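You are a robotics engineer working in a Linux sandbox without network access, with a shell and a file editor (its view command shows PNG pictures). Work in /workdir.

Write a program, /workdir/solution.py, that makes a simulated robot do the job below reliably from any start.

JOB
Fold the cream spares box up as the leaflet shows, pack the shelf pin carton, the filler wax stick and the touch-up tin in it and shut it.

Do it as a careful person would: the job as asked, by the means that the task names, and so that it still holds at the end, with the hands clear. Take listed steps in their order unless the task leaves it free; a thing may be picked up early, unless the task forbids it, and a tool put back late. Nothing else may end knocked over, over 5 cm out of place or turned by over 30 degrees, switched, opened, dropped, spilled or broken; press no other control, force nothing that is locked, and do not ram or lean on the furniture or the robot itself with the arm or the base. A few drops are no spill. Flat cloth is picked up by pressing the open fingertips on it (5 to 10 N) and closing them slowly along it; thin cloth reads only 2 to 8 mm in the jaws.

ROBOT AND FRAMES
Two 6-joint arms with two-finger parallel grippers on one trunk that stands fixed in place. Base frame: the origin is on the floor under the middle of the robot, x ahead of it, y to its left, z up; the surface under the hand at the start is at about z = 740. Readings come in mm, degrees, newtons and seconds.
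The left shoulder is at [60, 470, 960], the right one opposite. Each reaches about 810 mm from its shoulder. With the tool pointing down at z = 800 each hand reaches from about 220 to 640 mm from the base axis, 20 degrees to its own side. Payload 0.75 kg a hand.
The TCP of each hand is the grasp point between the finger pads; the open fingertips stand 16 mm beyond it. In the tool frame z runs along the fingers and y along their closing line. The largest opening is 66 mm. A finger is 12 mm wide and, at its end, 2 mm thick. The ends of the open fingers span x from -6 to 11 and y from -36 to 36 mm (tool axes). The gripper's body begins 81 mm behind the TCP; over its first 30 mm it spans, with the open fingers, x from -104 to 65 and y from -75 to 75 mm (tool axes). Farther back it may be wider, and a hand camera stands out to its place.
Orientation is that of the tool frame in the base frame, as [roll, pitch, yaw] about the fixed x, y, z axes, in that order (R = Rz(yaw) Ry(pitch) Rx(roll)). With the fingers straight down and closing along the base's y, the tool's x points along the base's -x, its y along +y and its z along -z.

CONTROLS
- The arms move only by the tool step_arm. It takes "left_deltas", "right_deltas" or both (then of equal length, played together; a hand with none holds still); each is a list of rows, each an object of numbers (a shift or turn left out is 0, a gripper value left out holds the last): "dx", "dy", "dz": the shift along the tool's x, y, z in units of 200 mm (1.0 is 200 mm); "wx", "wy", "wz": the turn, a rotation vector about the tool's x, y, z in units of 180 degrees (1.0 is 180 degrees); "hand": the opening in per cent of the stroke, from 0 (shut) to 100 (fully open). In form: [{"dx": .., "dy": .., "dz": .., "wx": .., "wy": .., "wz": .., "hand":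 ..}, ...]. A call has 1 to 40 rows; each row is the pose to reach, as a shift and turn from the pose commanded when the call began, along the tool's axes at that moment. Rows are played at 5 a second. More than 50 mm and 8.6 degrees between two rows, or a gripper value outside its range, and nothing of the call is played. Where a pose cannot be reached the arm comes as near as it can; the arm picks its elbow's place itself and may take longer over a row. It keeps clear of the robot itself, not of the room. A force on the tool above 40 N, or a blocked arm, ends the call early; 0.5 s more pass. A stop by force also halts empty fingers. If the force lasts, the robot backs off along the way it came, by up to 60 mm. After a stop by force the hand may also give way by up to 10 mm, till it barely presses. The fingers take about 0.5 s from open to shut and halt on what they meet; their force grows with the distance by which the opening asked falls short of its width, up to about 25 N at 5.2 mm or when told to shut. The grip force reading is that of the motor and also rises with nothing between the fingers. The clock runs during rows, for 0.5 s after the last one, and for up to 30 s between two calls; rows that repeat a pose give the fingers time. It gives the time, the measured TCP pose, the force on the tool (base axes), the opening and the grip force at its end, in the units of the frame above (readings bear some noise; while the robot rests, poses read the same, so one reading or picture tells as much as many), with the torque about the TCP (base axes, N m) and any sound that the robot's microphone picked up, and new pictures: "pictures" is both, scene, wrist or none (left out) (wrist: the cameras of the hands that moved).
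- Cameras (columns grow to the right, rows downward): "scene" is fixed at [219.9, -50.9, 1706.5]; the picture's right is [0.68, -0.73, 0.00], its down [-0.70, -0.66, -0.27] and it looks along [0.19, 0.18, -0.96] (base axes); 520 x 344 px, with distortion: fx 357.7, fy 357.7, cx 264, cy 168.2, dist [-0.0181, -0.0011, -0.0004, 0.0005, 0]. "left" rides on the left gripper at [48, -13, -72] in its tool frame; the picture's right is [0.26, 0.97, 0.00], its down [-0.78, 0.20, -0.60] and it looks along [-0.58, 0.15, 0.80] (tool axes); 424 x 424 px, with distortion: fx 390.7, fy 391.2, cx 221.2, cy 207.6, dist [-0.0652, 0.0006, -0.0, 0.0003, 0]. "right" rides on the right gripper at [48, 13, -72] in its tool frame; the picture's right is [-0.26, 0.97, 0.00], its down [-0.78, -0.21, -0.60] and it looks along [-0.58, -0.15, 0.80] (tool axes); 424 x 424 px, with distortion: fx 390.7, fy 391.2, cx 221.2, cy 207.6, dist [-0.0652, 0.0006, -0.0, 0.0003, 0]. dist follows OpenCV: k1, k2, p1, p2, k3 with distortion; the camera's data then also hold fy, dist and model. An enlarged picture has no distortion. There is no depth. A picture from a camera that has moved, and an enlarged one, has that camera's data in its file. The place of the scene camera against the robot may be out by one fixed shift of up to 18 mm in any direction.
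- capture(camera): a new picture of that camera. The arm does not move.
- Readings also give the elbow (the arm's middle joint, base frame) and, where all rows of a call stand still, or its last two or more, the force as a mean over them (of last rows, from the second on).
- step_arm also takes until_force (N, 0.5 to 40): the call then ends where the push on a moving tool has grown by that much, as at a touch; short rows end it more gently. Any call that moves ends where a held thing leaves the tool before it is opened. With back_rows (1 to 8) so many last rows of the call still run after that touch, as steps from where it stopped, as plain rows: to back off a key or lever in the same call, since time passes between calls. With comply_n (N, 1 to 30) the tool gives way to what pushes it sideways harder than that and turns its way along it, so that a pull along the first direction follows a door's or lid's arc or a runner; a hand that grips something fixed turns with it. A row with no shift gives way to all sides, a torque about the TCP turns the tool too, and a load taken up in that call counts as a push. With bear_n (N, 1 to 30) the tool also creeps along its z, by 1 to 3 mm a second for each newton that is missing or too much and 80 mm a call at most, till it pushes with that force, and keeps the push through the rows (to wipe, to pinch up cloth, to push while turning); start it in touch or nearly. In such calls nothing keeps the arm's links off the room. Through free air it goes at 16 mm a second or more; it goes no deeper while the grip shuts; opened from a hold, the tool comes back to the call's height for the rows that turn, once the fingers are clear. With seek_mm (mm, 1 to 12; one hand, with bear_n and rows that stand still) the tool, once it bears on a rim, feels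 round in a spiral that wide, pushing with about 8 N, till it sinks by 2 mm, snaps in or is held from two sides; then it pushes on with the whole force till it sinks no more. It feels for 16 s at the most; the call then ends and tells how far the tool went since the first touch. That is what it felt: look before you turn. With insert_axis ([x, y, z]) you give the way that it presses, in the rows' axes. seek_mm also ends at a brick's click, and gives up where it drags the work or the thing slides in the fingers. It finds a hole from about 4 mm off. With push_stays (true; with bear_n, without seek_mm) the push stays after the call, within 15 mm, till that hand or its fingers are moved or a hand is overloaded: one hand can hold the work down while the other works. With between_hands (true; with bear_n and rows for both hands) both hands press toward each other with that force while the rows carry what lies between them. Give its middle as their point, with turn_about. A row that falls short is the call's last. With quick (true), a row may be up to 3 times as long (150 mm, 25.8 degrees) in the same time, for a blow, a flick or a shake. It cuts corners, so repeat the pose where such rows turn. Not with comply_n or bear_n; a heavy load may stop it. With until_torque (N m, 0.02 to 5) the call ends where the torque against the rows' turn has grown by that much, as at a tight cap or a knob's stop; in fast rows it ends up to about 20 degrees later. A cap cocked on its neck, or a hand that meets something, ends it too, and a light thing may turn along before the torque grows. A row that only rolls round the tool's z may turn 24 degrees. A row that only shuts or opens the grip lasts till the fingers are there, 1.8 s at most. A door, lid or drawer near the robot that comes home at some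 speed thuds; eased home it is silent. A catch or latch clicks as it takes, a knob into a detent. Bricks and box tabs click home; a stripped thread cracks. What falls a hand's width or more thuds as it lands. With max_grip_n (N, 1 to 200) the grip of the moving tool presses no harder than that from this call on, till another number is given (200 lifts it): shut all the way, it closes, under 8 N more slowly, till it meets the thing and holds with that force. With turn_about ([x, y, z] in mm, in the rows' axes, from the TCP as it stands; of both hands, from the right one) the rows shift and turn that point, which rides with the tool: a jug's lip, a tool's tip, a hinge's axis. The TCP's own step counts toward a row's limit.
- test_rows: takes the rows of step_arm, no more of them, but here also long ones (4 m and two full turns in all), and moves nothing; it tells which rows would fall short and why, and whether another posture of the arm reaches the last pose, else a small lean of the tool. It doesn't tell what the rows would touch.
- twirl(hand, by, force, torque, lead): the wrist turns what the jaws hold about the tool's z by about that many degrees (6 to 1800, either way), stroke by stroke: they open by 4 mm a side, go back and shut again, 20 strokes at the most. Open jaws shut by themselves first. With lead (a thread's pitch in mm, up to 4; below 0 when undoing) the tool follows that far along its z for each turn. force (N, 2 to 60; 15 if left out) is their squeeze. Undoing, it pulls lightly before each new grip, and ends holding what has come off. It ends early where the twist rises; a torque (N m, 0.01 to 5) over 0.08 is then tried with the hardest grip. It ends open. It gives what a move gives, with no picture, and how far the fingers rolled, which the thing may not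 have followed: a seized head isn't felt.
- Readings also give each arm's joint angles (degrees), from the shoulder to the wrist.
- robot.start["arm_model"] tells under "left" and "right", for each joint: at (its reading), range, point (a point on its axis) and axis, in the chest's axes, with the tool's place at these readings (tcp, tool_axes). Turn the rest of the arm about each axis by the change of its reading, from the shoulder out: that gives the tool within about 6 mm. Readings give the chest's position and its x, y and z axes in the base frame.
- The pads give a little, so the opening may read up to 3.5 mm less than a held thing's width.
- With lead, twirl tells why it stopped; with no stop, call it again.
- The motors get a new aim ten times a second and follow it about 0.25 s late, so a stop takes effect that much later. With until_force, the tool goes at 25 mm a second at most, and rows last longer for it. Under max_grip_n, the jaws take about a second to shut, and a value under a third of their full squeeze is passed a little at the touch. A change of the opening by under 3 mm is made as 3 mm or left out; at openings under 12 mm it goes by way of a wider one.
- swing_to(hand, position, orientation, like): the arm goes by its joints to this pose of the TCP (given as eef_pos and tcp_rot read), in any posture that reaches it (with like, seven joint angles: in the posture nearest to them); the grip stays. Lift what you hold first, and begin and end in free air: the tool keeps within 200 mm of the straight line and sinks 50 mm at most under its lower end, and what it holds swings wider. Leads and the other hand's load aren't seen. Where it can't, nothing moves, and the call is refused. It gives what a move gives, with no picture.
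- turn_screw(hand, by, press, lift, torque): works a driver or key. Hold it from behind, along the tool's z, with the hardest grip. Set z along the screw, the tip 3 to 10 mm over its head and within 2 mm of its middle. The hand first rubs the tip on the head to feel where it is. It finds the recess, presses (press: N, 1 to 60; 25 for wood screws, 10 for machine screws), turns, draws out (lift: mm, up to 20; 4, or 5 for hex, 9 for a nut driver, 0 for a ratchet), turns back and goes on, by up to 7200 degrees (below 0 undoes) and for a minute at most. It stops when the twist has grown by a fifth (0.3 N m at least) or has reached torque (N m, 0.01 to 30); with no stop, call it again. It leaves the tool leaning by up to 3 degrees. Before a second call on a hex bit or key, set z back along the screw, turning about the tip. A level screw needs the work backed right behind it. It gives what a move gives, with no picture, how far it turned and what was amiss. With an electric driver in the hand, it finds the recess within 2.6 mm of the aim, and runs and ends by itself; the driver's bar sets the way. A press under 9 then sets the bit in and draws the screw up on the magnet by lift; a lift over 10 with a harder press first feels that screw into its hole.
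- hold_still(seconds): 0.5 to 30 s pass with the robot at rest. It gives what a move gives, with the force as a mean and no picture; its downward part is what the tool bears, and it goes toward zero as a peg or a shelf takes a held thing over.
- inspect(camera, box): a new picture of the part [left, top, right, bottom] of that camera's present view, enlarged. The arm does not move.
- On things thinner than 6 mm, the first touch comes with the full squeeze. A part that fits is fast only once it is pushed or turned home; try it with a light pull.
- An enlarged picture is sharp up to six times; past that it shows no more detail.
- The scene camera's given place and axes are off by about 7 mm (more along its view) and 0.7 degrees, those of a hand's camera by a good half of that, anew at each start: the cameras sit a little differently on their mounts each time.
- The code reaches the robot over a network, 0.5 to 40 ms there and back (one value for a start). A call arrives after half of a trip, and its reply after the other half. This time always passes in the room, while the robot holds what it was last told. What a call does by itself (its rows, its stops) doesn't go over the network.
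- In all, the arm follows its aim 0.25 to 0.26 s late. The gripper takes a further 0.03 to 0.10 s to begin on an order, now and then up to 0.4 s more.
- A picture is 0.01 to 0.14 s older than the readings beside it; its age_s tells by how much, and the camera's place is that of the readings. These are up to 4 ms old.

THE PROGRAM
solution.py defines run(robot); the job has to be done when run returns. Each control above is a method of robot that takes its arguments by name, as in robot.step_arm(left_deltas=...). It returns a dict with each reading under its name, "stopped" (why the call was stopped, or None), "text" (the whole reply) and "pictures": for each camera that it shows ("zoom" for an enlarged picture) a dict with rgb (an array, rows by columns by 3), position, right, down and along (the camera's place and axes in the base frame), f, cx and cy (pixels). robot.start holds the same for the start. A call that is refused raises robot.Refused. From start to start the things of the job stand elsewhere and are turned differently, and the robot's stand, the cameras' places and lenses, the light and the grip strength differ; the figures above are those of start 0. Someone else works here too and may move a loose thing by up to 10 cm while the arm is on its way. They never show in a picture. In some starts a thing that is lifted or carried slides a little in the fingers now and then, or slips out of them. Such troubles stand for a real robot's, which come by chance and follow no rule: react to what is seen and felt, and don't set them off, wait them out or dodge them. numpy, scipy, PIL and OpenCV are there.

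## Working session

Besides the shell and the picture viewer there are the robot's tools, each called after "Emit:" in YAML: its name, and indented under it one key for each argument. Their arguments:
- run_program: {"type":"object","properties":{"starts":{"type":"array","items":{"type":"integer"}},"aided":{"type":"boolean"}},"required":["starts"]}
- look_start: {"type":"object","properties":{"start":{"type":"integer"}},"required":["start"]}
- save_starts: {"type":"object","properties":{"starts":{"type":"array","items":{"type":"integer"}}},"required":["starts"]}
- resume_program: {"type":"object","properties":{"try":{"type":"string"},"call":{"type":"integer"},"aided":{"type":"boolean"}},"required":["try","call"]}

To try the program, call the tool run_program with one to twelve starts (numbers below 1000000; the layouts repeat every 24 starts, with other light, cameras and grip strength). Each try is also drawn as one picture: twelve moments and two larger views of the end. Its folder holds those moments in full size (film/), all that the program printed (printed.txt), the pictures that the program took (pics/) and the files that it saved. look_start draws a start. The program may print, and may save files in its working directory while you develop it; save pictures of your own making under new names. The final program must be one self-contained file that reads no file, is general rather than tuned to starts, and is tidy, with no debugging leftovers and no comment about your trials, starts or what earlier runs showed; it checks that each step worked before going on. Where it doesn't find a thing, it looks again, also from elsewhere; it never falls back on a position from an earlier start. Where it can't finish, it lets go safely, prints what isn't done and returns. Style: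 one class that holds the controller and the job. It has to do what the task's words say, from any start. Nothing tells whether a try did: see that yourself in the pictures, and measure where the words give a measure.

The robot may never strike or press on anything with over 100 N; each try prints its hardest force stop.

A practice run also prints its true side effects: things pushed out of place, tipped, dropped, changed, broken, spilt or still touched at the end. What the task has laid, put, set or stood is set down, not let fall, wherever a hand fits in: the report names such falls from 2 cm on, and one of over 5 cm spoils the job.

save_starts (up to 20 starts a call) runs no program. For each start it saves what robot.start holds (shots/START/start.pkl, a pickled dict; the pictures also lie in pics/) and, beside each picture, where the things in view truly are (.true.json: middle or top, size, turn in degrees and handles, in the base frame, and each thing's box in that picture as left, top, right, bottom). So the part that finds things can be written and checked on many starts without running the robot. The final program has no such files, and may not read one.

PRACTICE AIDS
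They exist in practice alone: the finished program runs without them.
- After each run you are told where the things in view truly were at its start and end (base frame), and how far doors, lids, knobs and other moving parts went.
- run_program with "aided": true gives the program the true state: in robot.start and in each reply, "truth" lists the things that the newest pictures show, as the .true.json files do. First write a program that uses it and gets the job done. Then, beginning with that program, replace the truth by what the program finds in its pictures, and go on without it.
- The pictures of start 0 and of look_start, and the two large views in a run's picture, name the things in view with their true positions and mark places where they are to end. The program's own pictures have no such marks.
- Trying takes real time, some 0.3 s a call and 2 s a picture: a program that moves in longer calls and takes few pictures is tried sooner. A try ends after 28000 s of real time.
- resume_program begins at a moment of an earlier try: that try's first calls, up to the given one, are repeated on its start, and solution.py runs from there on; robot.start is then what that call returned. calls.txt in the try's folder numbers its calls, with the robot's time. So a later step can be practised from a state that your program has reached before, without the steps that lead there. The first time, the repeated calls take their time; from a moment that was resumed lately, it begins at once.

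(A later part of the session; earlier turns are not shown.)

```bash
cd /workdir/dev && sed -n 520,1010p job.py
```

```text
        left[i] = 0
        if rims[i][:, 2].max() > 10:
            faces = [(rims[i] + side * CARD / 2 * toward[i]) @ view["lens"].T for side in (-1, 1)]
            back, front = [(16 * p[:, :2] / np.maximum(p[:, 2:], 10)).astype(np.int32) for p in faces]
            cv2.polylines(drawing, [back], True, LINE, 2, shift=4)
            cv2.fillPoly(drawing, [front], FACE, shift=4)
            cv2.polylines(drawing, [front], True, FACE | LINE, 2, shift=4)
    return drawing


def total(image, mask):
    return cv2.mean(image, mask)[0] * cv2.countNonZero(mask)


def climb(score, x, steps):
    """Pattern search for the highest score, along single parameters and along pairs of them."""
    singles = list(np.eye(len(x)))
    pairs = [a + sign * b for a, b in combinations(singles, 2) for sign in (1, -1)]
    best = score(x)
    for step, way, sign in product(steps, singles + pairs + singles, (1, -1)):
        while (value := score(x + sign * step * way)) > best:
            best, x = value, x + sign * step * way
    return x


def fit_box(views, box, angles, names, moved):
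    """The box's frame and crease angles that best explain the views, and the share of it on bare table in the first.

    The named creases are searched over their whole range, and so is the frame if the box may have been moved.
    """
    locked = all(angles[side + " outer wall"] > 80 for side in SIDE)
    sagging = [wall for wall in ("back wall", "front wall") if angles[wall] > 20 and not locked]
    free = list(dict.fromkeys([*names, *sagging] + ["lid"] * int(angles["back wall"] > 70)))
    stiffness = np.r_[1, 1, 1, [0.2 if name in names else 10 for name in free]]
    gear = [1 / 3 if name == "back wall" else 1 / 2 if name == "lid" or "outer" in name else 1 for name in free]
    evidence = [(0.6 * view["card"] - view["wood"], 8 * contours(view)) for view in views]

    def state(x):
        bent = {**angles, **{name: angles[name] + change for name, change in zip(free, x[3:] * gear)}}
        return box @ pose((x[0], x[1], 0), turn(Z, x[2] / 2.5)), {**bent, "lid": min(bent["lid"], 92)}

    def drawings(x):
        frame, bent = state(x)
        poses = panel_poses(bent)
        return [sketch(view, frame, poses) for view in views]

    def score(x):
        return sum(total(faces, drawing & FACE) + total(lines, drawing & LINE)
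                   for (faces, lines), drawing in zip(evidence, drawings(x))) - stiffness @ abs(x)

    x = np.zeros(3 + len(free))
    if moved:
        x = max((np.r_[shift, x[3:]] for shift in lattice((-100, -100, -100), (100, 100, 100), 25)), key=score)
        x[:3] = climb(lambda shift: score(np.r_[shift, x[3:]]), x[:3], (12, 6, 3))
    for steps in ((8, 4, 2), (2, 1, 0.5)):
        for i, name in enumerate(names):
            scan = np.arange((-24 - angles[name]) / gear[i], (130 - angles[name]) / gear[i], 2)
            x = max([x] + [np.r_[x[:3 + i], change, x[4 + i:]] for change in scan], key=score)
        x = climb(score, x, steps)
    wood, card = [views[0][kind][drawings(x)[0] == FACE].sum() for kind in ("wood", "card")]
    return *state(x), (wood + 50) / (wood + card + 50)


def thing_colour(view, colour, boxed):
    """How much each pixel looks like a thing of this colour; on the cream floor of the box, cream shows by its print."""
    r, g, b = cv2.split(view["rgb"] + 1)
    blue = cv2.morphologyEx(ramp((b - r) / (g + 10), 0.35, 0.85), cv2.MORPH_CLOSE, np.ones((7, 7)))
    green = ramp(r / g, 0.96, 0.92) * ramp(b / g, 1.16, 1.1) * ramp(g, 40, 60)
    cream = view["card"] * ramp(g, 80, 110)
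    if boxed:
        printed = ramp(g / cv2.morphologyEx(g, cv2.MORPH_CLOSE, np.ones((11, 11))), 0.8, 0.6)
        cream = ramp(cv2.blur(printed * (1 - cv2.dilate(np.maximum(blue, green), np.ones((13, 13)))), (15, 15)), 0, 0.25)
    return {"blue": blue, "green": green, "cream": np.maximum(cream * (1 - blue) * (1 - green), view["orange"])}[colour]


def match_thing(view, name, frame, half, hidden=None):
    """A thing's frame within half of frame's origin, and how well it matches; without hidden, it is sought in the box."""
    size, _, colour = THINGS[name]
    own = thing_colour(view, colour, hidden is None)
    evidence, unsure = np.dstack([own, 1 - own]), 0.35
    if hidden is not None:
        arms = unsure * (1 - view["wood"]) * ramp(view["rgb"].max(2), 85, 70)
        evidence = np.dstack([np.maximum(own, arms), np.maximum(view["wood"], arms) - own])
        evidence[hidden] = unsure
    step, reach = 1.5, 32
    level, corner = frame @ pose(size[2] * (0.6 if colour == "blue" else 0.95) * Z), np.add(half, step * reach)
    flat = unsure + top_view({**view, "rgb": evidence - unsure}, view["camera"], level, -corner, corner, step)
    own, ground = cv2.split(cv2.GaussianBlur(flat.astype(np.float32), (0, 0), 1.3))
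    grid = np.stack(np.meshgrid(*[step * np.arange(-reach, reach + 1)] * 2), -1)
    best, place = -np.inf, frame
    for yaw in [0] if is_round(name) else range(0, 180, 2):
        if is_round(name):
            outside = norm(grid, axis=-1) - size[0] / 2 + 1.5
        else:
            outside = (abs(grid @ turn(Z, yaw)[:2, :2]) - size[:2] / 2).max(-1)
        inner, outer = [cv2.matchTemplate(image, (shape / shape.sum()).astype(np.float32), cv2.TM_CCORR)
                        for image, shape in ((own, ramp(outside, 0, -2)), (ground, ramp(abs(outside - 7), 7, 4)))]
        _, score, _, at = cv2.minMaxLoc(inner ** 2 * outer)
        if score > best:
            best, place = score, frame @ pose((*(step * np.array(at) - half), 0), turn(Z, yaw))
    return place, best


class Failed(Exception):
    """A step of the job did not work."""


class BoxPacker:
    def __init__(self, robot):
        self.robot = robot
        self.readings = robot.start
        self.aim = {hand: self.read_tcp(hand) for hand in SIDE}
        self.offset = {hand: np.zeros(6) for hand in SIDE}
        self.tilt = {hand: np.eye(4) for hand in SIDE}
        self.goal = {hand: self.aim[hand] @ TIP for hand in SIDE}
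        self.drag = {hand: np.zeros(6) for hand in SIDE}
        self.push = {hand: np.zeros(3) for hand in SIDE}
        self.grip = {hand: 66.0 for hand in SIDE}
        self.mount = {hand: inv(self.aim[hand]) @ camera_pose(robot.start["pictures"][hand]) for hand in SIDE}
        self.tint = {}
        self.scene_fix = np.eye(4)
        self.far = np.inf
        self.box = square(FLAT_X)
        self.angles = dict.fromkeys(list(PANELS)[1:], 0.0)
        self.things = {}
        self.load = {hand: 0.0 for hand in SIDE}
        self.clicks = 0
        self.pressed = set()

    def log(self, *a):  # DEV
        pass  # DEV
    fitted = matched = log  # DEV

    # ---- readings
    def call(self, control, **arguments):
        reply = getattr(self.robot, control)(**arguments)
        if "left_eef_pos" in reply:
            self.readings = reply
        self.clicks += reply["text"].count("click")
        return reply

    def read_tcp(self, hand):
        rotation = Rotation.from_euler("xyz", self.readings[hand + "_tcp_rot"], degrees=True)
        return pose(self.readings[hand + "_eef_pos"], rotation.as_matrix())

    def joints(self, hand):
        return solve(hand, self.read_tcp(hand), np.delete(self.readings[hand + "_joint angles"], 2))

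    def tcp(self, hand):
        return self.tilt[hand] @ forward(hand, self.joints(hand) + self.offset[hand])

    def joints_for(self, hand, tip, near=None):
        return solve(hand, inv(self.tilt[hand]) @ tip @ inv(TIP), near)

    def tip(self, hand):
        """Where the fingertips truly are, in the box's frame."""
        return inv(self.box) @ self.tcp(hand) @ TIP

    def opening(self, hand):
        return self.readings[hand + "_gripper_width"]

    def look(self, camera, points=None):
        """A new picture; given points in the base frame, it is enlarged to just hold them."""
        if points is None:
            self.wait(0.5)
            return self.call("capture", camera=camera)["pictures"][camera]
        whole = self.robot.start["pictures"][camera]
        pixels, size = project(whole, self.scene_fix @ camera_pose(whole), points), vec(*whole["rgb"].shape[1::-1])
        window = np.r_[np.clip(pixels.min(0) - 12, 0, size - 60), np.clip(pixels.max(0) + 12, 60, size)]
        return self.call("inspect", camera=camera, box=window.astype(int).tolist())["pictures"]["zoom"]

    def view(self, camera, points=None):
        """A balanced picture with its camera's true place; only the scene camera zooms in on the points."""
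        if camera in SIDE:
            picture, tcp = self.look(camera), self.tcp(camera)
            fingers = np.split(apply(tcp @ TIP, finger_points(self.opening(camera), (0, 65))), 2)
            return balanced(picture, tcp @ self.mount[camera], self.tint[camera], fingers)
        picture = self.look(camera, points)
        return balanced(picture, self.scene_fix @ camera_pose(picture), self.tint[camera])

    # ---- motion
    def swing(self, hand, tip):
        """By the joints to a fingertip pose in the base frame."""
        joints = self.joints_for(hand, tip)
        aim = forward(hand, joints - self.offset[hand] - SAG * weight_torque(hand, joints))
        self.call("swing_to", hand=hand, position=aim[:3, 3].tolist(), like=np.insert(joints, 2, 0).tolist(),
                  orientation=Rotation.from_matrix(aim[:3, :3]).as_euler("xyz", degrees=True).tolist())
        self.aim[hand], self.goal[hand], self.drag[hand] = aim, tip, np.zeros(6)

    def aims(self, hand, path):
        """For each row of a path, the TCP pose to command so that the soft joints end up there."""
        joints = self.joints_for(hand, self.goal[hand], self.joints(hand) + self.offset[hand])
        drag = self.drag[hand]
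        for tip, push, _ in path:
            before, joints = joints, self.joints_for(hand, tip, joints)
            weight = weight_torque(hand, joints)
            stiction = STICTION + LOAD_STICTION * abs(weight)
            drag = np.clip(drag + 4 * (joints - before), -stiction, stiction)
            _, points, joint_axes = linkage(hand, joints)
            load = (joint_axes * np.cross(tip[:3, 3] - points, push / 1000)).sum(1)
            yield forward(hand, joints - self.offset[hand] - SAG * weight + drag + SOFTNESS * load), drag

    def play(self, paths, **options):
        """Plays rows of (fingertip pose, push, opening) in the base frame."""
        count, first = max(len(path) for path in paths.values()), 0
        while first < count:
            parts = {hand: [path[min(i, len(path) - 1)] for i in range(first, min(first + 40, count))]
                     for hand, path in paths.items()}
            aims = {hand: list(self.aims(hand, part)) for hand, part in parts.items()}
            reply = self.call("step_arm", **options, **{
                hand + "_deltas": [delta(inv(self.aim[hand]) @ aim, row[2]) for (aim, _), row in zip(aims[hand], part)]
                for hand, part in parts.items()})
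            stop = reply["stopped"] or ("a pose was out of reach" if "out of reach" in reply["text"] else "")
            stop_row = re.search(r"row (\d+)", stop)
            played = int(stop_row[1]) if stop_row else min(40, count - first)
            for hand, part in parts.items():
                self.goal[hand], self.push[hand], self.grip[hand] = part[played - 1]
                self.aim[hand], self.drag[hand] = aims[hand][played - 1]
            slipped = any(self.opening(hand) < self.load[hand] - 8 for hand in paths)
            if slipped or stop and "left the tool" not in stop:
                for hand in SIDE:
                    self.take_aim(hand, self.tcp(hand) @ TIP)
                raise Failed("the thing slipped out of the fingers" if slipped else stop)
            if stop:
                holds = {hand: [(self.goal[hand], self.push[hand], self.grip[hand])] for hand in SIDE}
                for hand in SIDE:
                    self.take_aim(hand, self.goal[hand])
                self.play(holds)
            first += played

    def take_aim(self, hand, tip):
        """After a stop the commanded pose is unknown; a swing on the spot sets it anew."""
        self.aim[hand], self.goal[hand], self.push[hand] = self.read_tcp(hand), tip, np.zeros(3)
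        with suppress(self.robot.Refused):
            self.swing(hand, tip)

    def line(self, hand, *waypoints, speed=150.0, grip=None, push=None):
        """Rows through waypoints in the box's frame; grip and push hold one value for all or one for each."""
        rows = [(self.goal[hand], self.push[hand], self.grip[hand] if grip is None or np.ndim(grip) else grip)]
        pushes = np.broadcast_to(rows[0][1] if push is None else np.array(push) @ self.box[:3, :3].T, (len(waypoints), 3))
        grips = np.broadcast_to(rows[0][2] if grip is None else grip, len(waypoints))
        for waypoint, force, opening in zip(waypoints, pushes, grips):
            (a, pushed, opened), b = rows[-1], self.box @ waypoint
            count = max(5 * norm(b[:3, 3] - a[:3, 3]) / speed, norm(rotvec(a[:3, :3].T @ b[:3, :3])) / 7,
                        norm(force - pushed) / 2.5, 1)
            for share in np.linspace(0, 1, int(np.ceil(count - 1e-6)) + 1)[1:]:
                rows.append((blend(a, b, share), pushed + share * (force - pushed), opened + share * (opening - opened)))
        return rows[1:]

    def move(self, hand, *waypoints, speed=150.0, grip=None, push=None, **options):
        return self.play({hand: self.line(hand, *waypoints, speed=speed, grip=grip, push=push)}, **options)

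    def at(self, hand):
        return inv(self.box) @ self.goal[hand]

    def shift(self, hand, step=(0, 0, 0), **options):
        return self.move(hand, pose(step) @ self.at(hand), **options)

    def wait(self, seconds):
        self.call("hold_still", seconds=seconds)

    def travel(self, hand, tip):
        """The fingertips go straight to a pose while the wrist turns the way its joints allow."""
        start, end = self.goal[hand], self.box @ tip
        a, b = solve(hand, start @ inv(TIP)), solve(hand, end @ inv(TIP))
        way = [pose(start[:3, 3] + s * (end - start)[:3, 3], forward(hand, a + s * (b - a))[:3, :3])
               for s in np.linspace(0, 1, int(norm(b[3:] - a[3:]) / 20) + 3)[1:]]
        self.move(hand, *[inv(self.box) @ t for t in way], speed=220)

    def gate(self, hand, tip):
        """The pose moved out to this hand's side, where the wrist can turn clear of the box."""
        return pose(SIDE[hand] * max(GATE - SIDE[hand] * tip[0, 3], 0) * X) @ tip

    def hover(self, hand, tip, height=110):
        """Goes to a place above this pose; from rest it comes in sideways, already turned."""
        above, now = pose((*tip[:2, 3], height), tip[:3, :3]), self.at(hand)
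        if SIDE[hand] * now[0, 3] > GATE and now[2, 3] > 150:
            self.swing(hand, self.box @ pose(max(100 - height, 0) * Z) @ self.gate(hand, above))
            self.move(hand, above, speed=220)
            return
        if now[2, 3] < height - 5:
            self.shift(hand, (height - now[2, 3]) * Z)
        self.travel(hand, above)

    def park(self, hand):
        """Takes a raised hand out of the scene camera's way."""
        self.swing(hand, pose((330, -450 * SIDE[hand], 990), axes(-Z, -X)))

    def withdraw(self, hand, height=100):
        """Rises, leaves sideways and rests where the hand's camera watches the box."""
        watch = square(TRAY_X) @ pose((320 * SIDE[hand], 20, 230), lean(hand, 0, 72))
        if np.allclose(self.goal[hand], watch):
            return
        now = self.at(hand)
        above = pose(max(height - now[2, 3], 0) * Z) @ now
        self.move(hand, now, above, self.gate(hand, above), push=0 * Z)
        self.swing(hand, watch)
        if self.grip[hand] < 66:
            self.shift(hand, grip=66)

    def outer_first(self):
        return sorted(SIDE, key=lambda hand: -SIDE[hand] * self.at(hand)[0, 3])

    def rest(self):
        for hand in self.outer_first():
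            self.withdraw(hand)

    def let_go(self):
        for hand in self.outer_first():
            try:
                self.shift(hand, push=0 * Z)
                if self.opening(hand) > 0.5:
                    self.shift(hand, grip=min(max(self.opening(hand) + 8, 18), 66), max_grip_n=200)
                self.withdraw(hand, 125)
            except (Failed, self.robot.Refused) as trouble:
                print(f"The {hand} hand could not withdraw: {trouble}")

    def press(self, hand, place, rotation, force=18.0, height=110, opening=0):
        """Holds the card down with the fingertips."""
        tip = standing(place, rotation)
        self.hover(hand, tip, height)
        self.move(hand, self.at(hand), self.at(hand), pose(10 * Z) @ tip, grip=opening)
        for push in (8, force):
            self.move(hand, tip, tip, speed=20, push=[self.push[hand], -push * Z])
            if not -6 < self.tip(hand)[2, 3] - tip[2, 3] < 8 + force - push:
                raise Failed("the fingertips did not meet the card where it was seen")

    def pinch(self, hand, name):
        self.shift(hand, grip=0, max_grip_n=200)
        if not 0.5 < self.opening(hand) < 8:
            raise Failed(f"the fingers missed the {name}")

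    def unpress(self, hand):
        self.move(hand, self.at(hand), pose(10 * Z) @ self.at(hand), push=0 * Z, speed=40)

    # ---- calibration
    def find_blank(self):
        """Matches the flat blank's outline in the scene camera's picture."""
        picture = self.look("scene")
        step, low, high, half = 4.0, vec(-200, -700), vec(950, 700), 80
        flat = top_view(picture, self.scene_fix @ camera_pose(picture), pose((TABLE + CARD) * Z), low, high, step)
        best = -np.inf
        for yaw in range(-180, 180, 3):
            shape = np.zeros((2 * half + 1, 2 * half + 1), np.float32)
            cv2.fillPoly(shape, [(OUTLINE @ turn(Z, yaw)[:2, :2].T / step + half).round().astype(np.int32)], 1)
            inside, outside = shape - cv2.erode(shape, np.ones((9, 9))), cv2.dilate(shape, np.ones((9, 9))) - shape
            scores = cv2.matchTemplate(flat[..., 1].astype(np.float32), inside / inside.sum() - outside / outside.sum(),
                                       cv2.TM_CCORR)
            _, score, _, at = cv2.minMaxLoc(scores)
            if score > best:
                best, self.box = score, pose((*(low + step * (np.array(at) + half)), TABLE), turn(Z, yaw))

    def face(self, hand, target, heading, roll=0.0, pitch=0.0, distance=320.0):
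        """Turns a hand's camera on a place on the table, if the arm can."""
        g = SIDE[hand]
        rotation = turn(Z, g * heading) @ turn(X, g * roll) @ turn(Y, -pitch) @ axes(-Z, -X)
        camera = pose(rotation=rotation) @ inv(TIP) @ self.mount[hand]
        tip = pose(target - distance * camera[:3, 2] - camera[:3, 3], rotation)
        tip[0, 3], tip[2, 3] = np.clip(tip[0, 3], 250, 540), max(tip[2, 3], TABLE + 90)
        joints = solve(hand, tip @ inv(TIP))
        if not (230 < stretch(hand, tip @ inv(TIP)) < 585 and 20 < joints[4] < 120 and abs(joints[5]) < 170):
            return False
        try:
            self.swing(hand, tip)
        except self.robot.Refused:
            return False
        return True

    def photograph_blank(self, hand):
        """Pictures of the blank from well-spread directions, each with the joints' readings."""
        shots = []
        for heading, roll, pitch, u, v, distance in ((5, -18, 0, 30, 40, 330), (10, 20, 12, 60, 20, 250),
                                                     (55, 0, -20, 50, 30, 340), (70, -28, 12, 50, 60, 260),
                                                     (95, 28, 10, 50, 30, 330), (135, 0, 0, 40, 60, 280),
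                                                     (110, -20, 15, 110, 0, 230), (30, 0, 20, 130, 20, 220)):
            if any(self.face(hand, apply(self.box, (SIDE[hand] * (u + 90 * (1 - ease)), v, 0)),
                             heading, roll * ease, pitch * ease, distance) for ease in np.linspace(1, 0, 6)):
                shots.append((self.joints(hand), self.look(hand)))
        self.park(hand)
        return shots

    def calibrate(self):
        """Finds the joints' offsets, the cameras' mounts and the blank's place from pictures of the blank."""
        sights, brightest = [], {}
        for hand in SIDE:
            shots, fitted = self.photograph_blank(hand), []
            images = [grey(picture) for _, picture in shots]
            brightest[hand] = shots[0][1], np.max(images, 0)
            fingers = brightest[hand][1] < 0.6 * split_level(np.concatenate(images))[0]
            hidden = cv2.dilate(fingers.astype(np.uint8), np.ones((9, 9))) > 0
            for joints, picture in shots:
                camera = aim_camera(picture, inv(self.box) @ camera_pose(picture), hidden)
                camera, information = refine_camera(picture, camera, hidden, (30, 20, 12, 8, 5, 3, 3))
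                if information is not None:
                    spread = inv(information + 1e-6 * np.eye(6)) + np.diag([0.3, 0.3, 0.3, 0.06, 0.06, 0.06]) ** 2
                    sights.append((hand, joints, camera, np.linalg.cholesky(inv(spread)).T))
                    fitted.append((picture, camera))
            if len(fitted) < 3:
                raise Failed(f"the {hand} camera did not make out the blank")
            self.tint[hand] = card_tint(fitted)
        box, mounts, edges, finger_sights = self.box, dict(self.mount), finger_edges(66), {}

        def adopt(x):
            self.box = nudge(box, vec(*x[:3], 0, 0, x[3]))
            for hand, own in zip(SIDE, np.split(x[4:], 2)):
                self.offset[hand] = own[:6].copy()
                self.mount[hand] = nudge(mounts[hand], own[6:12])
                self.tilt[hand] = nudge(pose(shoulder(hand)), vec(0, 0, 0, *own[12:], 0)) @ pose(-shoulder(hand))

        def misfit(x):
            adopt(x)
            errors = [x / np.r_[30, 30, 1, 5, ARM_ERRORS, ARM_ERRORS]]
            for hand, joints, camera, weight in sights:
                gap = inv(self.box @ camera) @ self.tilt[hand] @ forward(hand, joints + self.offset[hand]) @ self.mount[hand]
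                errors.append(weight @ np.r_[gap[:3, 3], rotvec(gap[:3, :3])])
            for hand, (target, normal, ok) in finger_sights.items():
                seen = project(brightest[hand][0], self.mount[hand], edges[:, 0])
                errors.append(((seen - target) * normal).sum(1)[ok] / 1.5)
            return np.concatenate(errors)

        fit = least_squares(misfit, np.zeros(4 + 2 * len(ARM_ERRORS)), loss="soft_l1", f_scale=2)
        for reach in (14, 4):
            adopt(fit.x)
            for hand, (picture, image) in brightest.items():
                finger_sights[hand] = find_edges(picture, image, self.mount[hand], edges, reach, 10)
            fit = least_squares(misfit, fit.x, loss="soft_l1", f_scale=2)
        self.log("cal", fit.cost, len(sights), fit.x)  # DEV
        if fit.cost > 150:
            adopt(0 * fit.x)
            raise Failed("the pictures of the blank disagree")
        adopt(fit.x)

    def scene_camera(self):
        """The scene camera's place in the frame of the flat blank, and its enlarged picture of the blank."""
        self.find_blank()
        picture = self.look("scene", apply(self.box, BLANK_EDGES[:, 0]))
        camera, information = refine_camera(picture, inv(self.box) @ camera_pose(picture), grey(picture) < 0, (12, 8, 5, 3, 3))
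        if information is None:
            raise Failed("the scene camera did not make out the blank")
        return camera, picture

    def survey(self):
        """Calibrates all cameras and both arms on the blank, which has to stay where it is meanwhile."""
        for hand in SIDE:
            self.park(hand)
        camera, picture = self.scene_camera()
        before = camera_pose(picture) @ inv(camera)
        self.calibrate()
        box, (camera, picture) = self.box, self.scene_camera()
        if abs(apply(camera_pose(picture) @ inv(camera) - before, BLANK_EDGES[:, 0])[:, :2]).max() > 4:
            raise Failed("the blank has moved")
        self.box, self.scene_fix = box, box @ camera @ inv(camera_pose(picture))
        self.far = apply(box, BLANK_EDGES[:, 0])[:, 0].max() + 40
        self.tint["scene"] = card_tint([(picture, camera)])

    def is_surveyed(self):
        return "scene" in self.tint

    # ---- sight
    def locate(self, *names):
        """Finds the box anew, and the angles of the named creases."""
        for moved in (False, True):
            points = np.vstack([apply(self.box @ frame, RIMS[name]) + 110 * moved * way
                                for name, frame in panel_poses(self.angles).items() for way in (X, -X, Y, -Y)])
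            free = [hand for hand in SIDE if self.grip[hand] > 15 and not self.push[hand].any()]
            views = [self.view(camera, points) for camera in ("scene", *free)]
            box, angles, misfit = fit_box(views, self.box, self.angles, names, moved)
            self.fitted(views, box, angles, names, misfit)  # DEV
            if misfit < 0.06:
                self.box, self.angles = box, angles
                return
        raise Failed("the box does not look as it should")

    def thing(self, name):
        """Where a thing was last seen, in the box's frame."""
        return inv(self.box) @ self.things[name]

    def spot_thing(self, name, camera, middle, half, least=0.25):
        """Seeks a thing on the table, within half of middle, in a new picture."""
        frame = pose((*middle[:2], self.box[2, 3]))
        view = self.view(camera, apply(frame, lattice((-half, -half, 0), (half, half, 0), half)))
        hidden = (sketch(view, self.box, panel_poses(self.angles)) > 0) | (view["uncovered"] == 0)
        place, score = match_thing(view, name, frame, (half, half), hidden)
        self.matched(name, camera, place, score)  # DEV
        if score > least:
            self.things[name] = place
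        return score > least

    def find_thing(self, name):
        """Seeks a thing where it last was, then all over the table with the arms away, then with the hands' cameras."""
        if name in self.things and self.spot_thing(name, "scene", self.things[name][:, 3], 70, 0.4):
```

```bash
cd /workdir/dev && sed -n 1010,1290p job.py
```

```text
        if name in self.things and self.spot_thing(name, "scene", self.things[name][:, 3], 70, 0.4):
            return
        for hand in SIDE:
            self.park(hand)
        found = any(self.spot_thing(name, "scene", (430, y), 280) for y in (250, -250))
        for hand, x, y in product(SIDE, (260, 420, 580), (380, 240)):
            spot = vec(x, -y * SIDE[hand], TABLE)
            if not found and self.face(hand, spot, 60):
                found = self.spot_thing(name, hand, spot, 160)
                self.park(hand)
        self.rest()
        if not found:
            raise Failed(f"the {name} is nowhere to be seen")

    def free_spots(self, spots):
        """Those places where the scene camera shows nothing bright on the table."""
        view = self.view("scene", spots)
        clutter = (1 - view["wood"]) * (view["rgb"].max(2) > 120)
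        around = project(view, view["camera"], spots[:, None] + lattice((-45, -45, 0), (45, 45, 0), 5))
        return spots[sample(clutter, around, mode="constant").mean(1) < 0.1]

    # ---- moving the things
    def room(self, hand, tip, opening, obstacles):
        """How much a fingertip pose and the way down to it have to spare, in mm or degrees, in each respect."""
        body, fingers = apply(tip, GRIPPER_BODY), apply(tip, finger_points(opening, range(0, 60, 3)))
        tcp, (x, _, z) = self.box @ tip @ inv(TIP), apply(self.box, np.vstack([body, fingers])).T
        joints, reach = solve(hand, tcp), stretch(hand, tcp)
        gaps = [obstacles.query(np.vstack([points, points + 50 * Z]), distance_upper_bound=25)[0].min() - margin
                for points, margin in ((body, 10), (fingers, 2.5))]
        return np.r_[585 - reach, reach - 190, joints - JOINT_LOW - 5, JOINT_HIGH - joints - 5, joints[4] - 15,
                     np.maximum(x - 182, z - 840).min(),
                     (max(self.far, tcp[0, 3] + 40) + 0.7 * (z - TABLE) - x).min(), 3 * min(gaps)]

    def plan_transfer(self, name, places, slants):
        """The hand, its hold on the thing, its opening and the place that leave the most room, if any will do."""
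        others = [other for other in self.things if other != name and norm(self.thing(other)[:2, 3]) > 100]
        cloud = np.vstack([apply(frame, panel_points(panel)) for panel, frame in panel_poses(self.angles).items()]
                          + [apply(self.thing(other), thing_points(other)) for other in others])
        obstacles, width = cKDTree(cloud[cloud[:, 2] > CARD]), THINGS[name][0][1]
        least, best = np.inf, None
        for hand, heading, (tilt, cant), slack in product(SIDE, range(0, 360, 30 if is_round(name) else 180), slants, (24, 10)):
            opening = min(width + slack, 66)
            hold = standing((2.5 if cant else 4) * Z, point(heading, 90 - tilt, 180) @ turn(X, cant), opening)
            taking = np.r_[self.room(hand, self.thing(name) @ hold, opening, obstacles), slack - 8, 20 - abs(cant),
                           5 * (13 - hold[2, 3])]
            for place in places if taking.min() > 0 else []:
                place = place @ pose(rotation=turn(Z, -heading))
                room = np.r_[taking, self.room(hand, place @ hold, width + 4, obstacles)]
                cost = np.exp(-room / 10).sum() + norm((place - self.thing(name))[:3, 3]) / 1000
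                if room.min() > 0 and cost < least:
                    least, best = cost, (hand, hold, opening, place)
        return best

    def has_stayed(self, name, hand):
        """Looks at a thing with the hand's camera, and tells whether it is about where it was last seen."""
        seen = self.things[name]
        if not self.spot_thing(name, hand, seen[:, 3], 130):
            self.withdraw(hand)
            self.find_thing(name)
            return False
        now = self.things[name]
        self.things[name] = now = pose(now[:3, 3], seen[:3, :3] if is_round(name) else
                                       axes(Z, now[:3, 0] * np.sign(now[:3, 0] @ seen[:3, 0])))
        return abs(apply(now - seen, [30 * X, -30 * X])).max() < 12

    def transfer(self, name, places, slants):
        """Takes a thing to the handiest of these places, if there is a way to."""
        for _ in range(4):
            plan = self.plan_transfer(name, places, slants)
            if plan is None:
                return False
            hand, hold, opening, place = plan
            self.hover(hand, self.thing(name) @ hold @ pose(20 * X), 80)
            if self.has_stayed(name, hand):
                self.move(hand, pose(60 * Z) @ self.thing(name) @ hold, pose(25 * Z) @ self.thing(name) @ hold)
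                if self.has_stayed(name, hand):
                    self.carry(name, hand, self.thing(name) @ hold, opening, place @ hold)
                    self.things[name] = self.box @ place
                    return True
            self.withdraw(hand)
        raise Failed(f"the {name} was not where it had been seen")

    def carry(self, name, hand, start, opening, end):
        """Grips a thing gently at one fingertip pose and sets it down at another; on trouble it is put back."""
        width = THINGS[name][0][1]
        self.move(hand, self.at(hand), pose(24 * Z) @ start, grip=opening)
        self.move(hand, start, speed=40)
        self.move(hand, start, start, start, grip=0, max_grip_n=8)
        if abs(self.opening(hand) - width) > 7:
            raise Failed(f"the fingers missed the {name}")
        self.load[hand] = width
        lift = pose((80 if max(self.angles.values()) > 10 else 28) * Z)
        try:
            self.move(hand, lift @ start, speed=100)
            self.travel(hand, self.gate(hand, lift @ end) if norm(end[:2, 3]) < 100 else lift @ end)
            self.move(hand, lift @ end, pose(8 * Z) @ end, speed=110)
            self.move(hand, pose(-Z) @ end, speed=20)
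        except Failed:
            if self.opening(hand) > width - 8:
                self.hover(hand, start, (lift @ start)[2, 3])
                self.move(hand, start, speed=40)
            raise
        finally:
            self.load[hand] = 0.0
        self.shift(hand, grip=width + 4, max_grip_n=200)
        self.shift(hand, 20 * Z, speed=50)

    def work_area(self):
        """The outlines that the blank will cover on its way, each with the margin to be kept round it."""
        def hull(*frames):
            return cv2.convexHull(np.vstack([OUTLINE @ f[:2, :2].T + f[:2, 3] for f in frames]).astype(np.float32))

        return [(hull(square(FLAT_X), square(FRONT_X)), 45)] + [
            (hull(blend(self.box, square(FLAT_X), share)), 0) for share in np.linspace(0.2, 1, 5)]

    def space_at(self, name, frame):
        """How far a thing at this frame is from being in the way."""
        corners = cv2.convexHull(apply(frame, thing_points(name))[:, :2].astype(np.float32))[:, 0]
        return min(-cv2.pointPolygonTest(outline, corner.tolist(), True) - margin
                   for outline, margin in self.work_area() for corner in corners)

    def set_aside(self, name):
        side, places = "left" if self.things[name][1, 3] > 0 else "right", []
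        others = [frame[:3, 3] for other, frame in self.things.items() if other != name]
        for spot in self.free_spots(lattice((330, 300, TABLE), (530, 420, TABLE), 40) * vec(1, -SIDE[side], 1)):
            frames = [pose(spot, turn(Z, yaw) @ axes(Z, spot - shoulder(side))) for yaw in (-90, 90)]
            if self.space_at(name, frames[0]) > 15 and all(norm(spot - o) > 100 for o in others):
                places += [inv(self.box) @ frame for frame in frames]
        return self.transfer(name, places, list(product((-40, -20, 0, 20, 40), (-15, 0, 15))))

    def is_clear(self, name):
        self.locate()
        for other in THINGS:
            if other == name or other not in self.things:
                self.find_thing(other)
        return self.space_at(name, self.things[name]) > 0

    def pack(self, name):
        """A thing that cannot go straight in is first laid handier, or the tray is drawn away from it."""
        place = pose((THINGS[name][1], 4, CARD), turn(Z, 90))
        if not (self.transfer(name, [place], [(18, 0)]) or self.set_aside(name)):
            hand = "right" if self.thing(name)[0, 3] < 0 else "left"
            self.carry_tray(hand, square(TRAY_X) @ pose(45 * SIDE[hand] * X))

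    def is_packed(self, name):
        self.locate()
        view = self.view("scene", apply(self.box, RIMS["base"]))
        place, score = match_thing(view, name, self.box @ pose(CARD * Z), (70, 36))
        self.matched(name, "box", place, score)  # DEV
        return score > (0.06 if norm(self.thing(name)[:2, 3]) < 70 else 0.13)

    # ---- moving the box
    def is_square(self, x, slack=6.0):
        self.locate()
        gap = inv(self.box) @ square(x)
        return norm(gap[:2, 3]) < slack and abs(rotvec(gap[:3, :3])[2]) < slack / 3

    def drag_blank(self):
        """Slides the flat blank under both hands till it lies square before the robot."""
        gap, tips, paths = inv(self.box) @ square(FLAT_X), {}, {}
        gap[2, 3] = 0
        for hand, g in SIDE.items():
            self.press(hand, vec(g * 112, 84, CARD), gap[:3, :3] @ lean(hand, 10, 60), 12)
            tips[hand] = self.at(hand)
        count = int(max(norm(apply(gap, tip[:3, 3]) - tip[:3, 3]) for tip in tips.values()) / 12) + 2
        for hand, tip in tips.items():
            way = [pose(apply(blend(np.eye(4), gap, s), tip[:3, 3]), tip[:3, :3]) for s in np.linspace(0, 1, count)]
            pull = 5 * unit(way[-1][:3, 3] - way[-2][:3, 3])
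            paths[hand] = self.line(hand, *way, way[-1], push=pull - 12 * Z)
        self.play(paths)
        self.play({hand: self.line(hand, self.at(hand), pose(15 * Z) @ self.at(hand), push=0 * Z) for hand in SIDE})
        self.box = self.box @ gap

    def carry_box(self, hand, frame):
        """Slides the box to this frame by what the hand pinches."""
        gap = inv(self.box) @ frame
        gap[2, 3] = 0
        self.move(hand, gap @ self.at(hand), speed=80)
        self.box = self.box @ gap

    def ear_grip(self, wall, lag):
        ear = panel_pose("right back ear", {"back wall": wall, "right back ear": 90})
        return pose(apply(ear, (36, 27, 0)), turn(X, wall - lag) @ axes(-Z, -Y))

    def take_back_ear(self, lag):
        tip = self.ear_grip(self.angles["back wall"], lag)
        self.hover("right", tip, 100)
        self.move("right", pose(30 * Z) @ tip, grip=36)
        self.move("right", tip, speed=60)
        self.pinch("right", "right back ear")
        self.angles["right back ear"] = 90

    def carry_by_ear(self, x):
        self.take_back_ear(self.angles["back wall"] - 4)
        self.carry_box("right", square(x))
        self.shift("right", grip=30)

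    @contextmanager
    def holding_front_wall(self, hand, force=12.0):
        """The inner finger stays close to the wall, and the gripper's body clear of the lid."""
        tip = pose((15 * SIDE[hand], -54, 11), lean(hand, 90, 90, 90))
        way = [pose(step) @ tip for step in ((0, -45, 62), (0, -25, 62), (0, -25, 5))]
        self.hover(hand, way[0], way[0][2, 3])
        self.move(hand, *way[1:], grip=66, speed=100)
        try:
            self.move(hand, pose(-12 * Y) @ tip, tip, grip=[34, 10], speed=40)
            self.pinch(hand, "front wall")
            self.shift(hand, push=-force * Z)
            self.locate()
            yield
        finally:
            self.shift(hand, push=0 * Z)
            self.shift(hand, grip=20)
            self.move(hand, way[2], grip=[66], speed=30)
            self.move(hand, way[1], way[0], speed=100)

    def carry_tray(self, hand="right", frame=square(TRAY_X)):
        with self.holding_front_wall(hand, 0):
            self.carry_box(hand, frame)

    # ---- creasing
    def slope(self, name):
        return np.degrees(np.arccos(np.clip(panel_pose(name, self.angles)[2, 2], -1, 1)))

    def is_bent(self, name, least):
        self.locate(name)
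        return self.angles[name] > least

    def pry(self, hand, name, edge, rotation, top, force):
        """Raises a flat flap by friction on its edge; edge(angle) is the frame of that edge, x outward."""
        points = finger_points(22) @ rotation.T
        points = points[points[:, 2] < points[:, 2].min() + 1]
        ahead = points @ edge(0)[:3, 0]
        contact = points[ahead < ahead.min() + 0.3].mean(0)
        contact[2] = points[:, 2].min() + CARD / 2

        def place(angle, out, up=0.0):
            return pose(apply(edge(angle), (out, 0, 0)) - contact + up * Z, rotation)

        def push(angle, share=1.0):
            return edge(angle)[:3, :3] @ vec(-force, 0, share * crease_force(name, angle, panel_length(name)))

        self.move(hand, place(0, 10, 25), place(0, 8, 7), grip=22)
        self.move(hand, place(0, 5, 1), place(0, 3), speed=15)
        sink = np.clip(self.tip(hand)[2, 3] - place(0, 3)[2, 3], -0.5, 2.5)
        self.move(hand, place(0, -1.5, -sink), speed=12)
        holder = OTHER[hand]
        hold = self.push[holder] @ self.box[:3, :3]
        self.play({hand: self.line(hand, self.at(hand), push=push(0) - 1.5 * Z),
                   holder: self.line(holder, self.at(holder), push=hold - 0.45 * push(0))})
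        angles = np.r_[1.5, 3, 4.5, 6, np.linspace(8, top, int(top / 6) + 1)]
        self.move(hand, *[place(a, -1.5) for a in angles], push=list(map(push, angles)))
        self.wait(6)
        angles = top * np.linspace(1, 0.45, 5)
        self.move(hand, *[place(a, -1.5) for a in angles], push=[push(a, 2 * a / top - 1) for a in angles])
        self.play({hand: self.line(hand, place(angles[-1], 0), place(angles[-1], 10), push=0 * Z, speed=40),
                   holder: self.line(holder, self.at(holder), push=hold)})

    def raise_flap(self, hand, name, edge, rotation, tops, force):
        self.hover(hand, pose(edge(0)[:3, 3], rotation), 80)
        self.locate()
        for top in tops * 3 if self.slope(name) < 15 else []:
            self.pry(hand, name, edge, rotation, top, force)
            self.locate(name)
            if self.slope(name) > 8:
                return
        if self.slope(name) <= 8:
            raise Failed(f"the {name} would not lift")

    def sweep(self, hand, name, edge, rotation, start, top, overlap=10, effort=1.0):
        """Folds a raised flap on to top with the shut fingertips, holds it there and lets it spring back."""
        lever = (panel_length(name) - overlap + 1) / effort

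        def place(angle, out=0.0):
            tip = touch(edge(angle) @ pose(out * X), rotation(angle), overlap)
            tip[2, 3] = max(tip[2, 3], standing(3.5 * Z, rotation(angle))[2, 3])
            return tip

        def force(angle, share=1.0):
            return edge(angle)[:3, :3] @ vec(-3 if angle < 50 else 0, 0, crease_force(name, angle, lever)) * share
```

```bash
cd /workdir/dev && sed -n 1290,1560p job.py; cat l.sh; cat stub.py
```

```text
        self.move(hand, place(start - 6, 18), grip=0)
        self.move(hand, place(start - 6), place(start), speed=50)
        angles = np.linspace(start, top, int((top - start) / 9) + 2)
        self.move(hand, *map(place, angles), push=[force(a) for a in angles])
        self.wait(8)
        angles = np.linspace(top, 0.45 * top, int(top / 20) + 1)
        self.move(hand, *map(place, angles), push=[force(a, max(2 * a / top - 1.3, 0)) for a in angles])

    def crease_back_ear(self, hand):
        name, holder = hand + " back ear", OTHER[hand]
        edge = rim(name, 25 * SIDE[hand])
        self.press(holder, vec(30 * SIDE[holder], 80, CARD), lean(holder, 55, 60))
        self.raise_flap(hand, name, edge, lean(hand, 0, 76, -90), [45], 11)
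        self.sweep(hand, name, edge, lambda a: lean(hand, 0, 60, -90), self.angles[name], 170)

    def lift_back_wall(self, top, lag):
        """Stands the back wall up by its right ear, and keeps hold of it."""
        self.take_back_ear(lag)
        self.move("right", *[self.ear_grip(a, lag) for a in np.linspace(self.angles["back wall"], top, 12)], push=-9 * Z)
        self.angles["back wall"] = top

    def crease_back_wall(self):
        """The wrist cannot turn the whole way with one grip, so it takes two."""
        self.press("left", vec(-45, 10, CARD), lean("left", 45, 60))
        for top in (72, 87):
            self.locate("back wall")
            self.lift_back_wall(top, top - 41)
            self.wait(8)
            self.move("right", *[self.ear_grip(a, top - 41) for a in top * np.linspace(0.9, 0.55, 5)], push=0 * Z)
            self.shift("right", grip=30)
            self.shift("right", 45 * Z)
            self.angles["back wall"] = 0.52 * top

    def crease_front_wall(self):
        edge = rim("front wall", -65)
        self.press("right", vec(-48, 0, CARD), lean("right", -20, 52, -28), 22)
        self.raise_flap("left", "front wall", edge, point(90, 73, 90), [11, 50], 12)
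        self.unpress("right")
        self.press("right", vec(-20, 22, CARD), lean("right", -16, 67, -48), 22, 30)
        self.locate()
        first, last = pose(rotation=point(90, 72, 90)), pose(rotation=turn(Y, -45) @ point(90, 93, 89))
        self.sweep("left", "front wall", edge, lambda a: blend(first, last, np.interp(a, (40, 120), (0, 1)))[:3, :3],
                   self.angles["front wall"], 146)
        self.angles.update({hand + " front ear": -11 for hand in SIDE})

    def crease_front_ear(self, hand):
        name, holder = hand + " front ear", OTHER[hand]
        edge, start = rim(name, -20 * SIDE[hand], {"front wall": 86}), self.angles[name] - 9

        def rotation(angle):
            return turn(np.cross(edge(angle)[:3, 2], Z), 22) @ lean(hand, 45, 90)

        self.press(holder, vec(125 * SIDE[holder], 0, CARD), lean(holder, 10, 55))
        self.locate()
        self.hover(hand, touch(edge(start - 7), rotation(start)), 90)
        self.sweep(hand, name, edge, rotation, start, 158)
        edge, upright = rim("front wall", 60 * SIDE[hand]), turn(X, 20) @ lean(hand, 45, 90)
        self.hover(hand, touch(edge(65), upright), 80)
        self.move(hand, touch(edge(65), upright), touch(edge(90), upright), speed=50, push=[0 * Y, 2 * Y])
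        self.move(hand, touch(edge(75), upright), push=0 * Y)

    # ---- the sides
    def crease_side(self, hand):
        name, holder = hand + " inner wall", OTHER[hand]

        def edge(outer, rolled):
            return pose(-5 * Y) @ panel_pose(name, side_angles(hand, outer, rolled)) @ pose(panel_length(name) * X)

        self.press(holder, vec(32 * SIDE[holder], -6, CARD), lean(holder, 30, 71, 75))
        if self.slope(name) < 55:
            self.raise_flap(hand, name, lambda a: edge(0, a), lean(hand, 0, 78, -90), [45], 11)
            self.sweep(hand, name, lambda a: edge(np.clip(a - 30, 0, 90), a - np.clip(a - 30, 0, 90)),
                       lambda a: lean(hand, 0, np.interp(a, (40, 100), (55, 42)), -90), self.slope(name), 135, 20, 0.4)
            self.shift(hand, 30 * SIDE[hand] * X)

    def roll_side(self, hand):
        """One fingertip rolls the inner wall over the ears while the other backs the outer wall; then they pinch."""
        name, g = hand + " inner wall", SIDE[hand]
        tips, grips, pushes = [], [], []
        for angle in np.r_[np.arange(70, 180, 10), np.arange(180, 241, 6)]:
            outer = min(angle - 30, 90)
            wall = panel_pose(name, side_angles(hand, outer, angle - outer))
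            rotation = turn(X, 10) @ lean(hand, 0, np.interp(angle, (190, 240), (78, 90)), 90)
            contact = apply(wall, (40, 0, -CARD / 2)) - 9 * Y
            grips.append(min(94.7 - g * contact[0] + np.interp(angle, (120, 165, 185), (60, 14, 0)), 62))
            tips.append(pose(contact + grips[-1] / 2 * rotation[:, 1] * np.sign(g * rotation[0, 1]), rotation))
            pushes.append(wall[:3, 2] * np.interp(angle, (80, 150), (0, 2.5)))
        self.travel(hand, pose(35 * g * X) @ tips[0])
        self.locate(hand + " outer wall", name)
        self.move(hand, pose(15 * g * X) @ tips[0], tips[0], grip=62)
        self.move(hand, *tips, grip=grips, push=pushes)
        self.angles.update({crease: angle for crease, angle in TRAY.items() if not crease.startswith(OTHER[hand])})

    def pinch_side(self, hand):
        """Pinches the double wall near its foot and rocks the fingers, which draws the tabs down into their slots."""
        def straddle(opening, rock=-4.0):
            return pose((SIDE[hand] * (94.7 - max(opening, 10) / 2), -5, 9), turn(X, 10) @ lean(hand, 0, 90 + rock, 90))

        self.move(hand, straddle(34), grip=[34], push=0 * Z, speed=40)
        for _ in range(3):
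            self.move(hand, straddle(24), straddle(14), straddle(0), grip=[24, 14, 0])
            self.wait(0.5)
            if not 6.5 < self.opening(hand) < 11:
                raise Failed(f"the {hand} wall did not close round its ears")
            self.shift(hand, push=-14 * Z)
            self.move(hand, *[straddle(0, rock) for rock in np.linspace(-2.5, 5, 6)])
            self.shift(hand, push=0 * Z)
            self.shift(hand, grip=24)
            if self.clicks >= 2:
                return

    def seat_side(self, hand):
        """Presses on the wall's top, at other places too unless both tabs have clicked into the base."""
        for v in (-22, -10, -32):
            self.press(hand, vec(SIDE[hand] * 88, v, 64.5), turn(X, 10) @ lean(hand, 15, 90), 22, 85)
            self.unpress(hand)
            if self.clicks >= 2:
                self.pressed.add(hand)
                return

    def is_locked(self, hand):
        self.locate(hand + " outer wall")
        return hand in self.pressed and self.angles[hand + " outer wall"] > 80

    def fold_side(self, hand):
        self.crease_side(hand)
        if hand == "left":
            self.unpress("right")
            self.lift_back_wall(88, 54)
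        self.clicks = 0
        self.roll_side(hand)
        self.pinch_side(hand)
        self.seat_side(hand)
        if hand == "left":
            self.shift("right", push=0 * Z)
            self.shift("right", grip=16)

    # ---- the lid
    def crease_tuck(self):
        def grip(angle, out=0.0):
            flap = panel_pose("tuck flap", {**TRAY, "tuck flap": angle})
            return flap @ pose((29, 54 + out, 0), turn(Z, -15) @ axes(-Y, X))

        start = self.angles["tuck flap"]
        with self.holding_front_wall("right"):
            self.hover("left", grip(start, 100), grip(start)[2, 3])
            self.move("left", grip(start, 40), grip(start), grip=60, speed=80)
            self.pinch("left", "tuck flap")
            self.move("left", *map(grip, np.linspace(start, 112, 17)))
            self.wait(8)
            self.move("left", *map(grip, np.linspace(112, 64, 8)))
            self.move("left", grip(64), grip(64), grip(64, 100), grip=25)

    def crease_wing(self, hand):
        """One fingertip folds the wing over while the other backs the lid."""
        name, rotation = hand + " lid wing", lean(hand, 0, 28)

        def row(angle):
            wing = panel_pose(name, {**TRAY, name: angle})
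            u, v, _ = apply(wing, (43, 0, -CARD / 2))
            opening = np.clip(56.5 - v + np.interp(angle, (75, 110), (18, 0)), 0, 62)
            return (pose((u, v + opening / 2, 114), rotation), opening,
                    wing[:3, 2] * np.interp(angle, (0, 15, 85, 115), (0, 4, 4, 0)))

        with self.holding_front_wall(OTHER[hand]):
            tips, grips, pushes = zip(*map(row, np.linspace(0, 153, 18)))
            self.hover(hand, pose((50 * SIDE[hand], 25, 0)) @ tips[0], 114)
            self.move(hand, self.at(hand), self.at(hand), pose(25 * Y) @ tips[0], grip=grips[0])
            self.move(hand, *tips, grip=grips, push=pushes)
            self.wait(8)
            self.move(hand, *tips[:7:-1], grip=grips[:7:-1])
            self.shift(hand, 70 * SIDE[hand] * X)

    def lower_lid(self):
        """The open fingers straddle the lid's front edge and bend the tuck flap in while they lower the lid."""
        tips, grips, pushes, start = [], [], [], np.clip(self.angles["lid"], 0, 44)
        for lid, tuck in [(start, a) for a in range(55, 105, 8)] + [(a, 114) for a in np.linspace(start + 4, 76, 19)]:
            angles = {**TRAY, "lid": lid, "tuck flap": tuck}
            top, flap = panel_pose("lid", angles), panel_pose("tuck flap", angles)
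            rotation = point(90, np.interp(lid, (0, 48, 76), (72, 86, 58)), 90)
            across = rotation[:, 1] * np.sign(rotation[1, 1])
            contact = apply(flap, (32, 20, -CARD / 2))
            span = (apply(top, (0, 0, -CARD / 2)) - contact) @ top[:3, 2] / (across @ top[:3, 2])
            grips.append(span + np.interp(lid - start, (0, 12), (10, 0)))
            tips.append(pose(contact + grips[-1] / 2 * across, rotation))
            pushes.append(np.interp(tuck, (60, 110), (0, 4)) * flap[:3, 2]
                          + np.interp(lid - start, (0, 20), (0, 5)) * top[:3, 2])
        self.press("right", vec(89, 0, 64), lean("right", 0, 12), 20, 85, 50)
        self.locate()
        self.hover("left", tips[0], tips[0][2, 3] + 25)
        self.move("left", *tips, grip=grips, push=pushes)
        heel = contact + grips[-1] * across
        way = [pose(heel - s * 8 * Z, point(90, 58 + 32 * s, 90)) for s in np.linspace(0, 1, 5)[1:]]
        self.move("left", *[t @ pose(-grips[-1] / 2 * across @ rotation) for t in way], push=-6 * Z)
        self.shift("left", 40 * Z, push=0 * Z)
        self.withdraw("left")
        self.angles.update({"lid": 80, "tuck flap": 95})

    def is_tucked_in(self, least=60):
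        flaps = "tuck flap", "left lid wing", "right lid wing"
        self.locate("lid", *flaps)
        return self.angles["lid"] > least and self.angles[flaps[0]] > 75 and all(self.angles[name] > 45 for name in flaps)

    def press_lid(self):
        self.press("left", vec(-20, -35, 61), point(90, 80, 90), 12)
        self.wait(10)
        if self.tip("left")[2, 3] > 66:
            raise Failed("the lid did not go down")
        self.pressed.add("lid")

    def is_shut(self):
        return self.is_tucked_in(84) and "lid" in self.pressed

    # ---- the job
    def steps(self):
        """Each step's name, what does it and what tells that it is done."""
        def crease(name, least, action, *arguments):
            return "fold the " + name, partial(action, *arguments), partial(self.is_bent, name, least)

        def slide(x):
            return "slide the box into reach", partial(self.carry_by_ear, x), partial(self.is_square, x, 9)

        straighten = "straighten the box", self.carry_tray, partial(self.is_square, TRAY_X, 14)
        return [("find the blank", self.survey, self.is_surveyed),
                *[("move aside the " + n, partial(self.set_aside, n), partial(self.is_clear, n)) for n in THINGS],
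                ("lay the blank square", self.drag_blank, partial(self.is_square, FLAT_X)),
                *[crease(hand + " back ear", 78, self.crease_back_ear, hand) for hand in SIDE],
                crease("back wall", 40, self.crease_back_wall),
                slide(FRONT_X),
                crease("front wall", 76, self.crease_front_wall),
                *[crease(hand + " front ear", 78, self.crease_front_ear, hand) for hand in SIDE],
                slide(TRAY_X),
                *[(f"lock the {h} side", partial(self.fold_side, h), partial(self.is_locked, h)) for h in SIDE],
                straighten,
                *[("pack the " + n, partial(self.pack, n), partial(self.is_packed, n)) for n in THINGS],
                straighten,
                crease("tuck flap", 48, self.crease_tuck),
                *[crease(hand + " lid wing", 80, self.crease_wing, hand) for hand in SIDE],
                straighten,
                ("tuck the lid in", self.lower_lid, self.is_tucked_in),
                ("press the lid shut", self.press_lid, self.is_shut)]

    def attempt(self, name, action, done):
        for _ in range(5):
            try:
                if done():
                    return
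                action()
                self.rest()
            except (Failed, self.robot.Refused) as trouble:
                print(f"Trouble while trying to {name}: {trouble}")
                self.let_go()
        if not done():
            raise Failed("could not " + name)

    def work(self):
        steps = self.steps()
        try:
            while steps:
                self.attempt(*steps[0])
                steps.pop(0)
        except (Failed, self.robot.Refused) as trouble:
            self.let_go()
            print(f"Stopped: {trouble}. Not done: {'; '.join(step[0] for step in steps)}.")
        else:
            print("The box is folded, packed and shut.")


def run(robot):
    BoxPacker(robot).work()
#!/bin/bash
N=$(ls /workdir/runs | tail -1 | cut -c1-3); for D in $(ls -dv /workdir/runs/${3:-$N}_*); do echo == $D; grep -E "${2:-.}" $D/log.txt | cut -c1-${1:-220}; done
import sys; sys.path.insert(0,'/workdir/dev')
from harness import *
def run(robot):
    Harness(robot).main()
```

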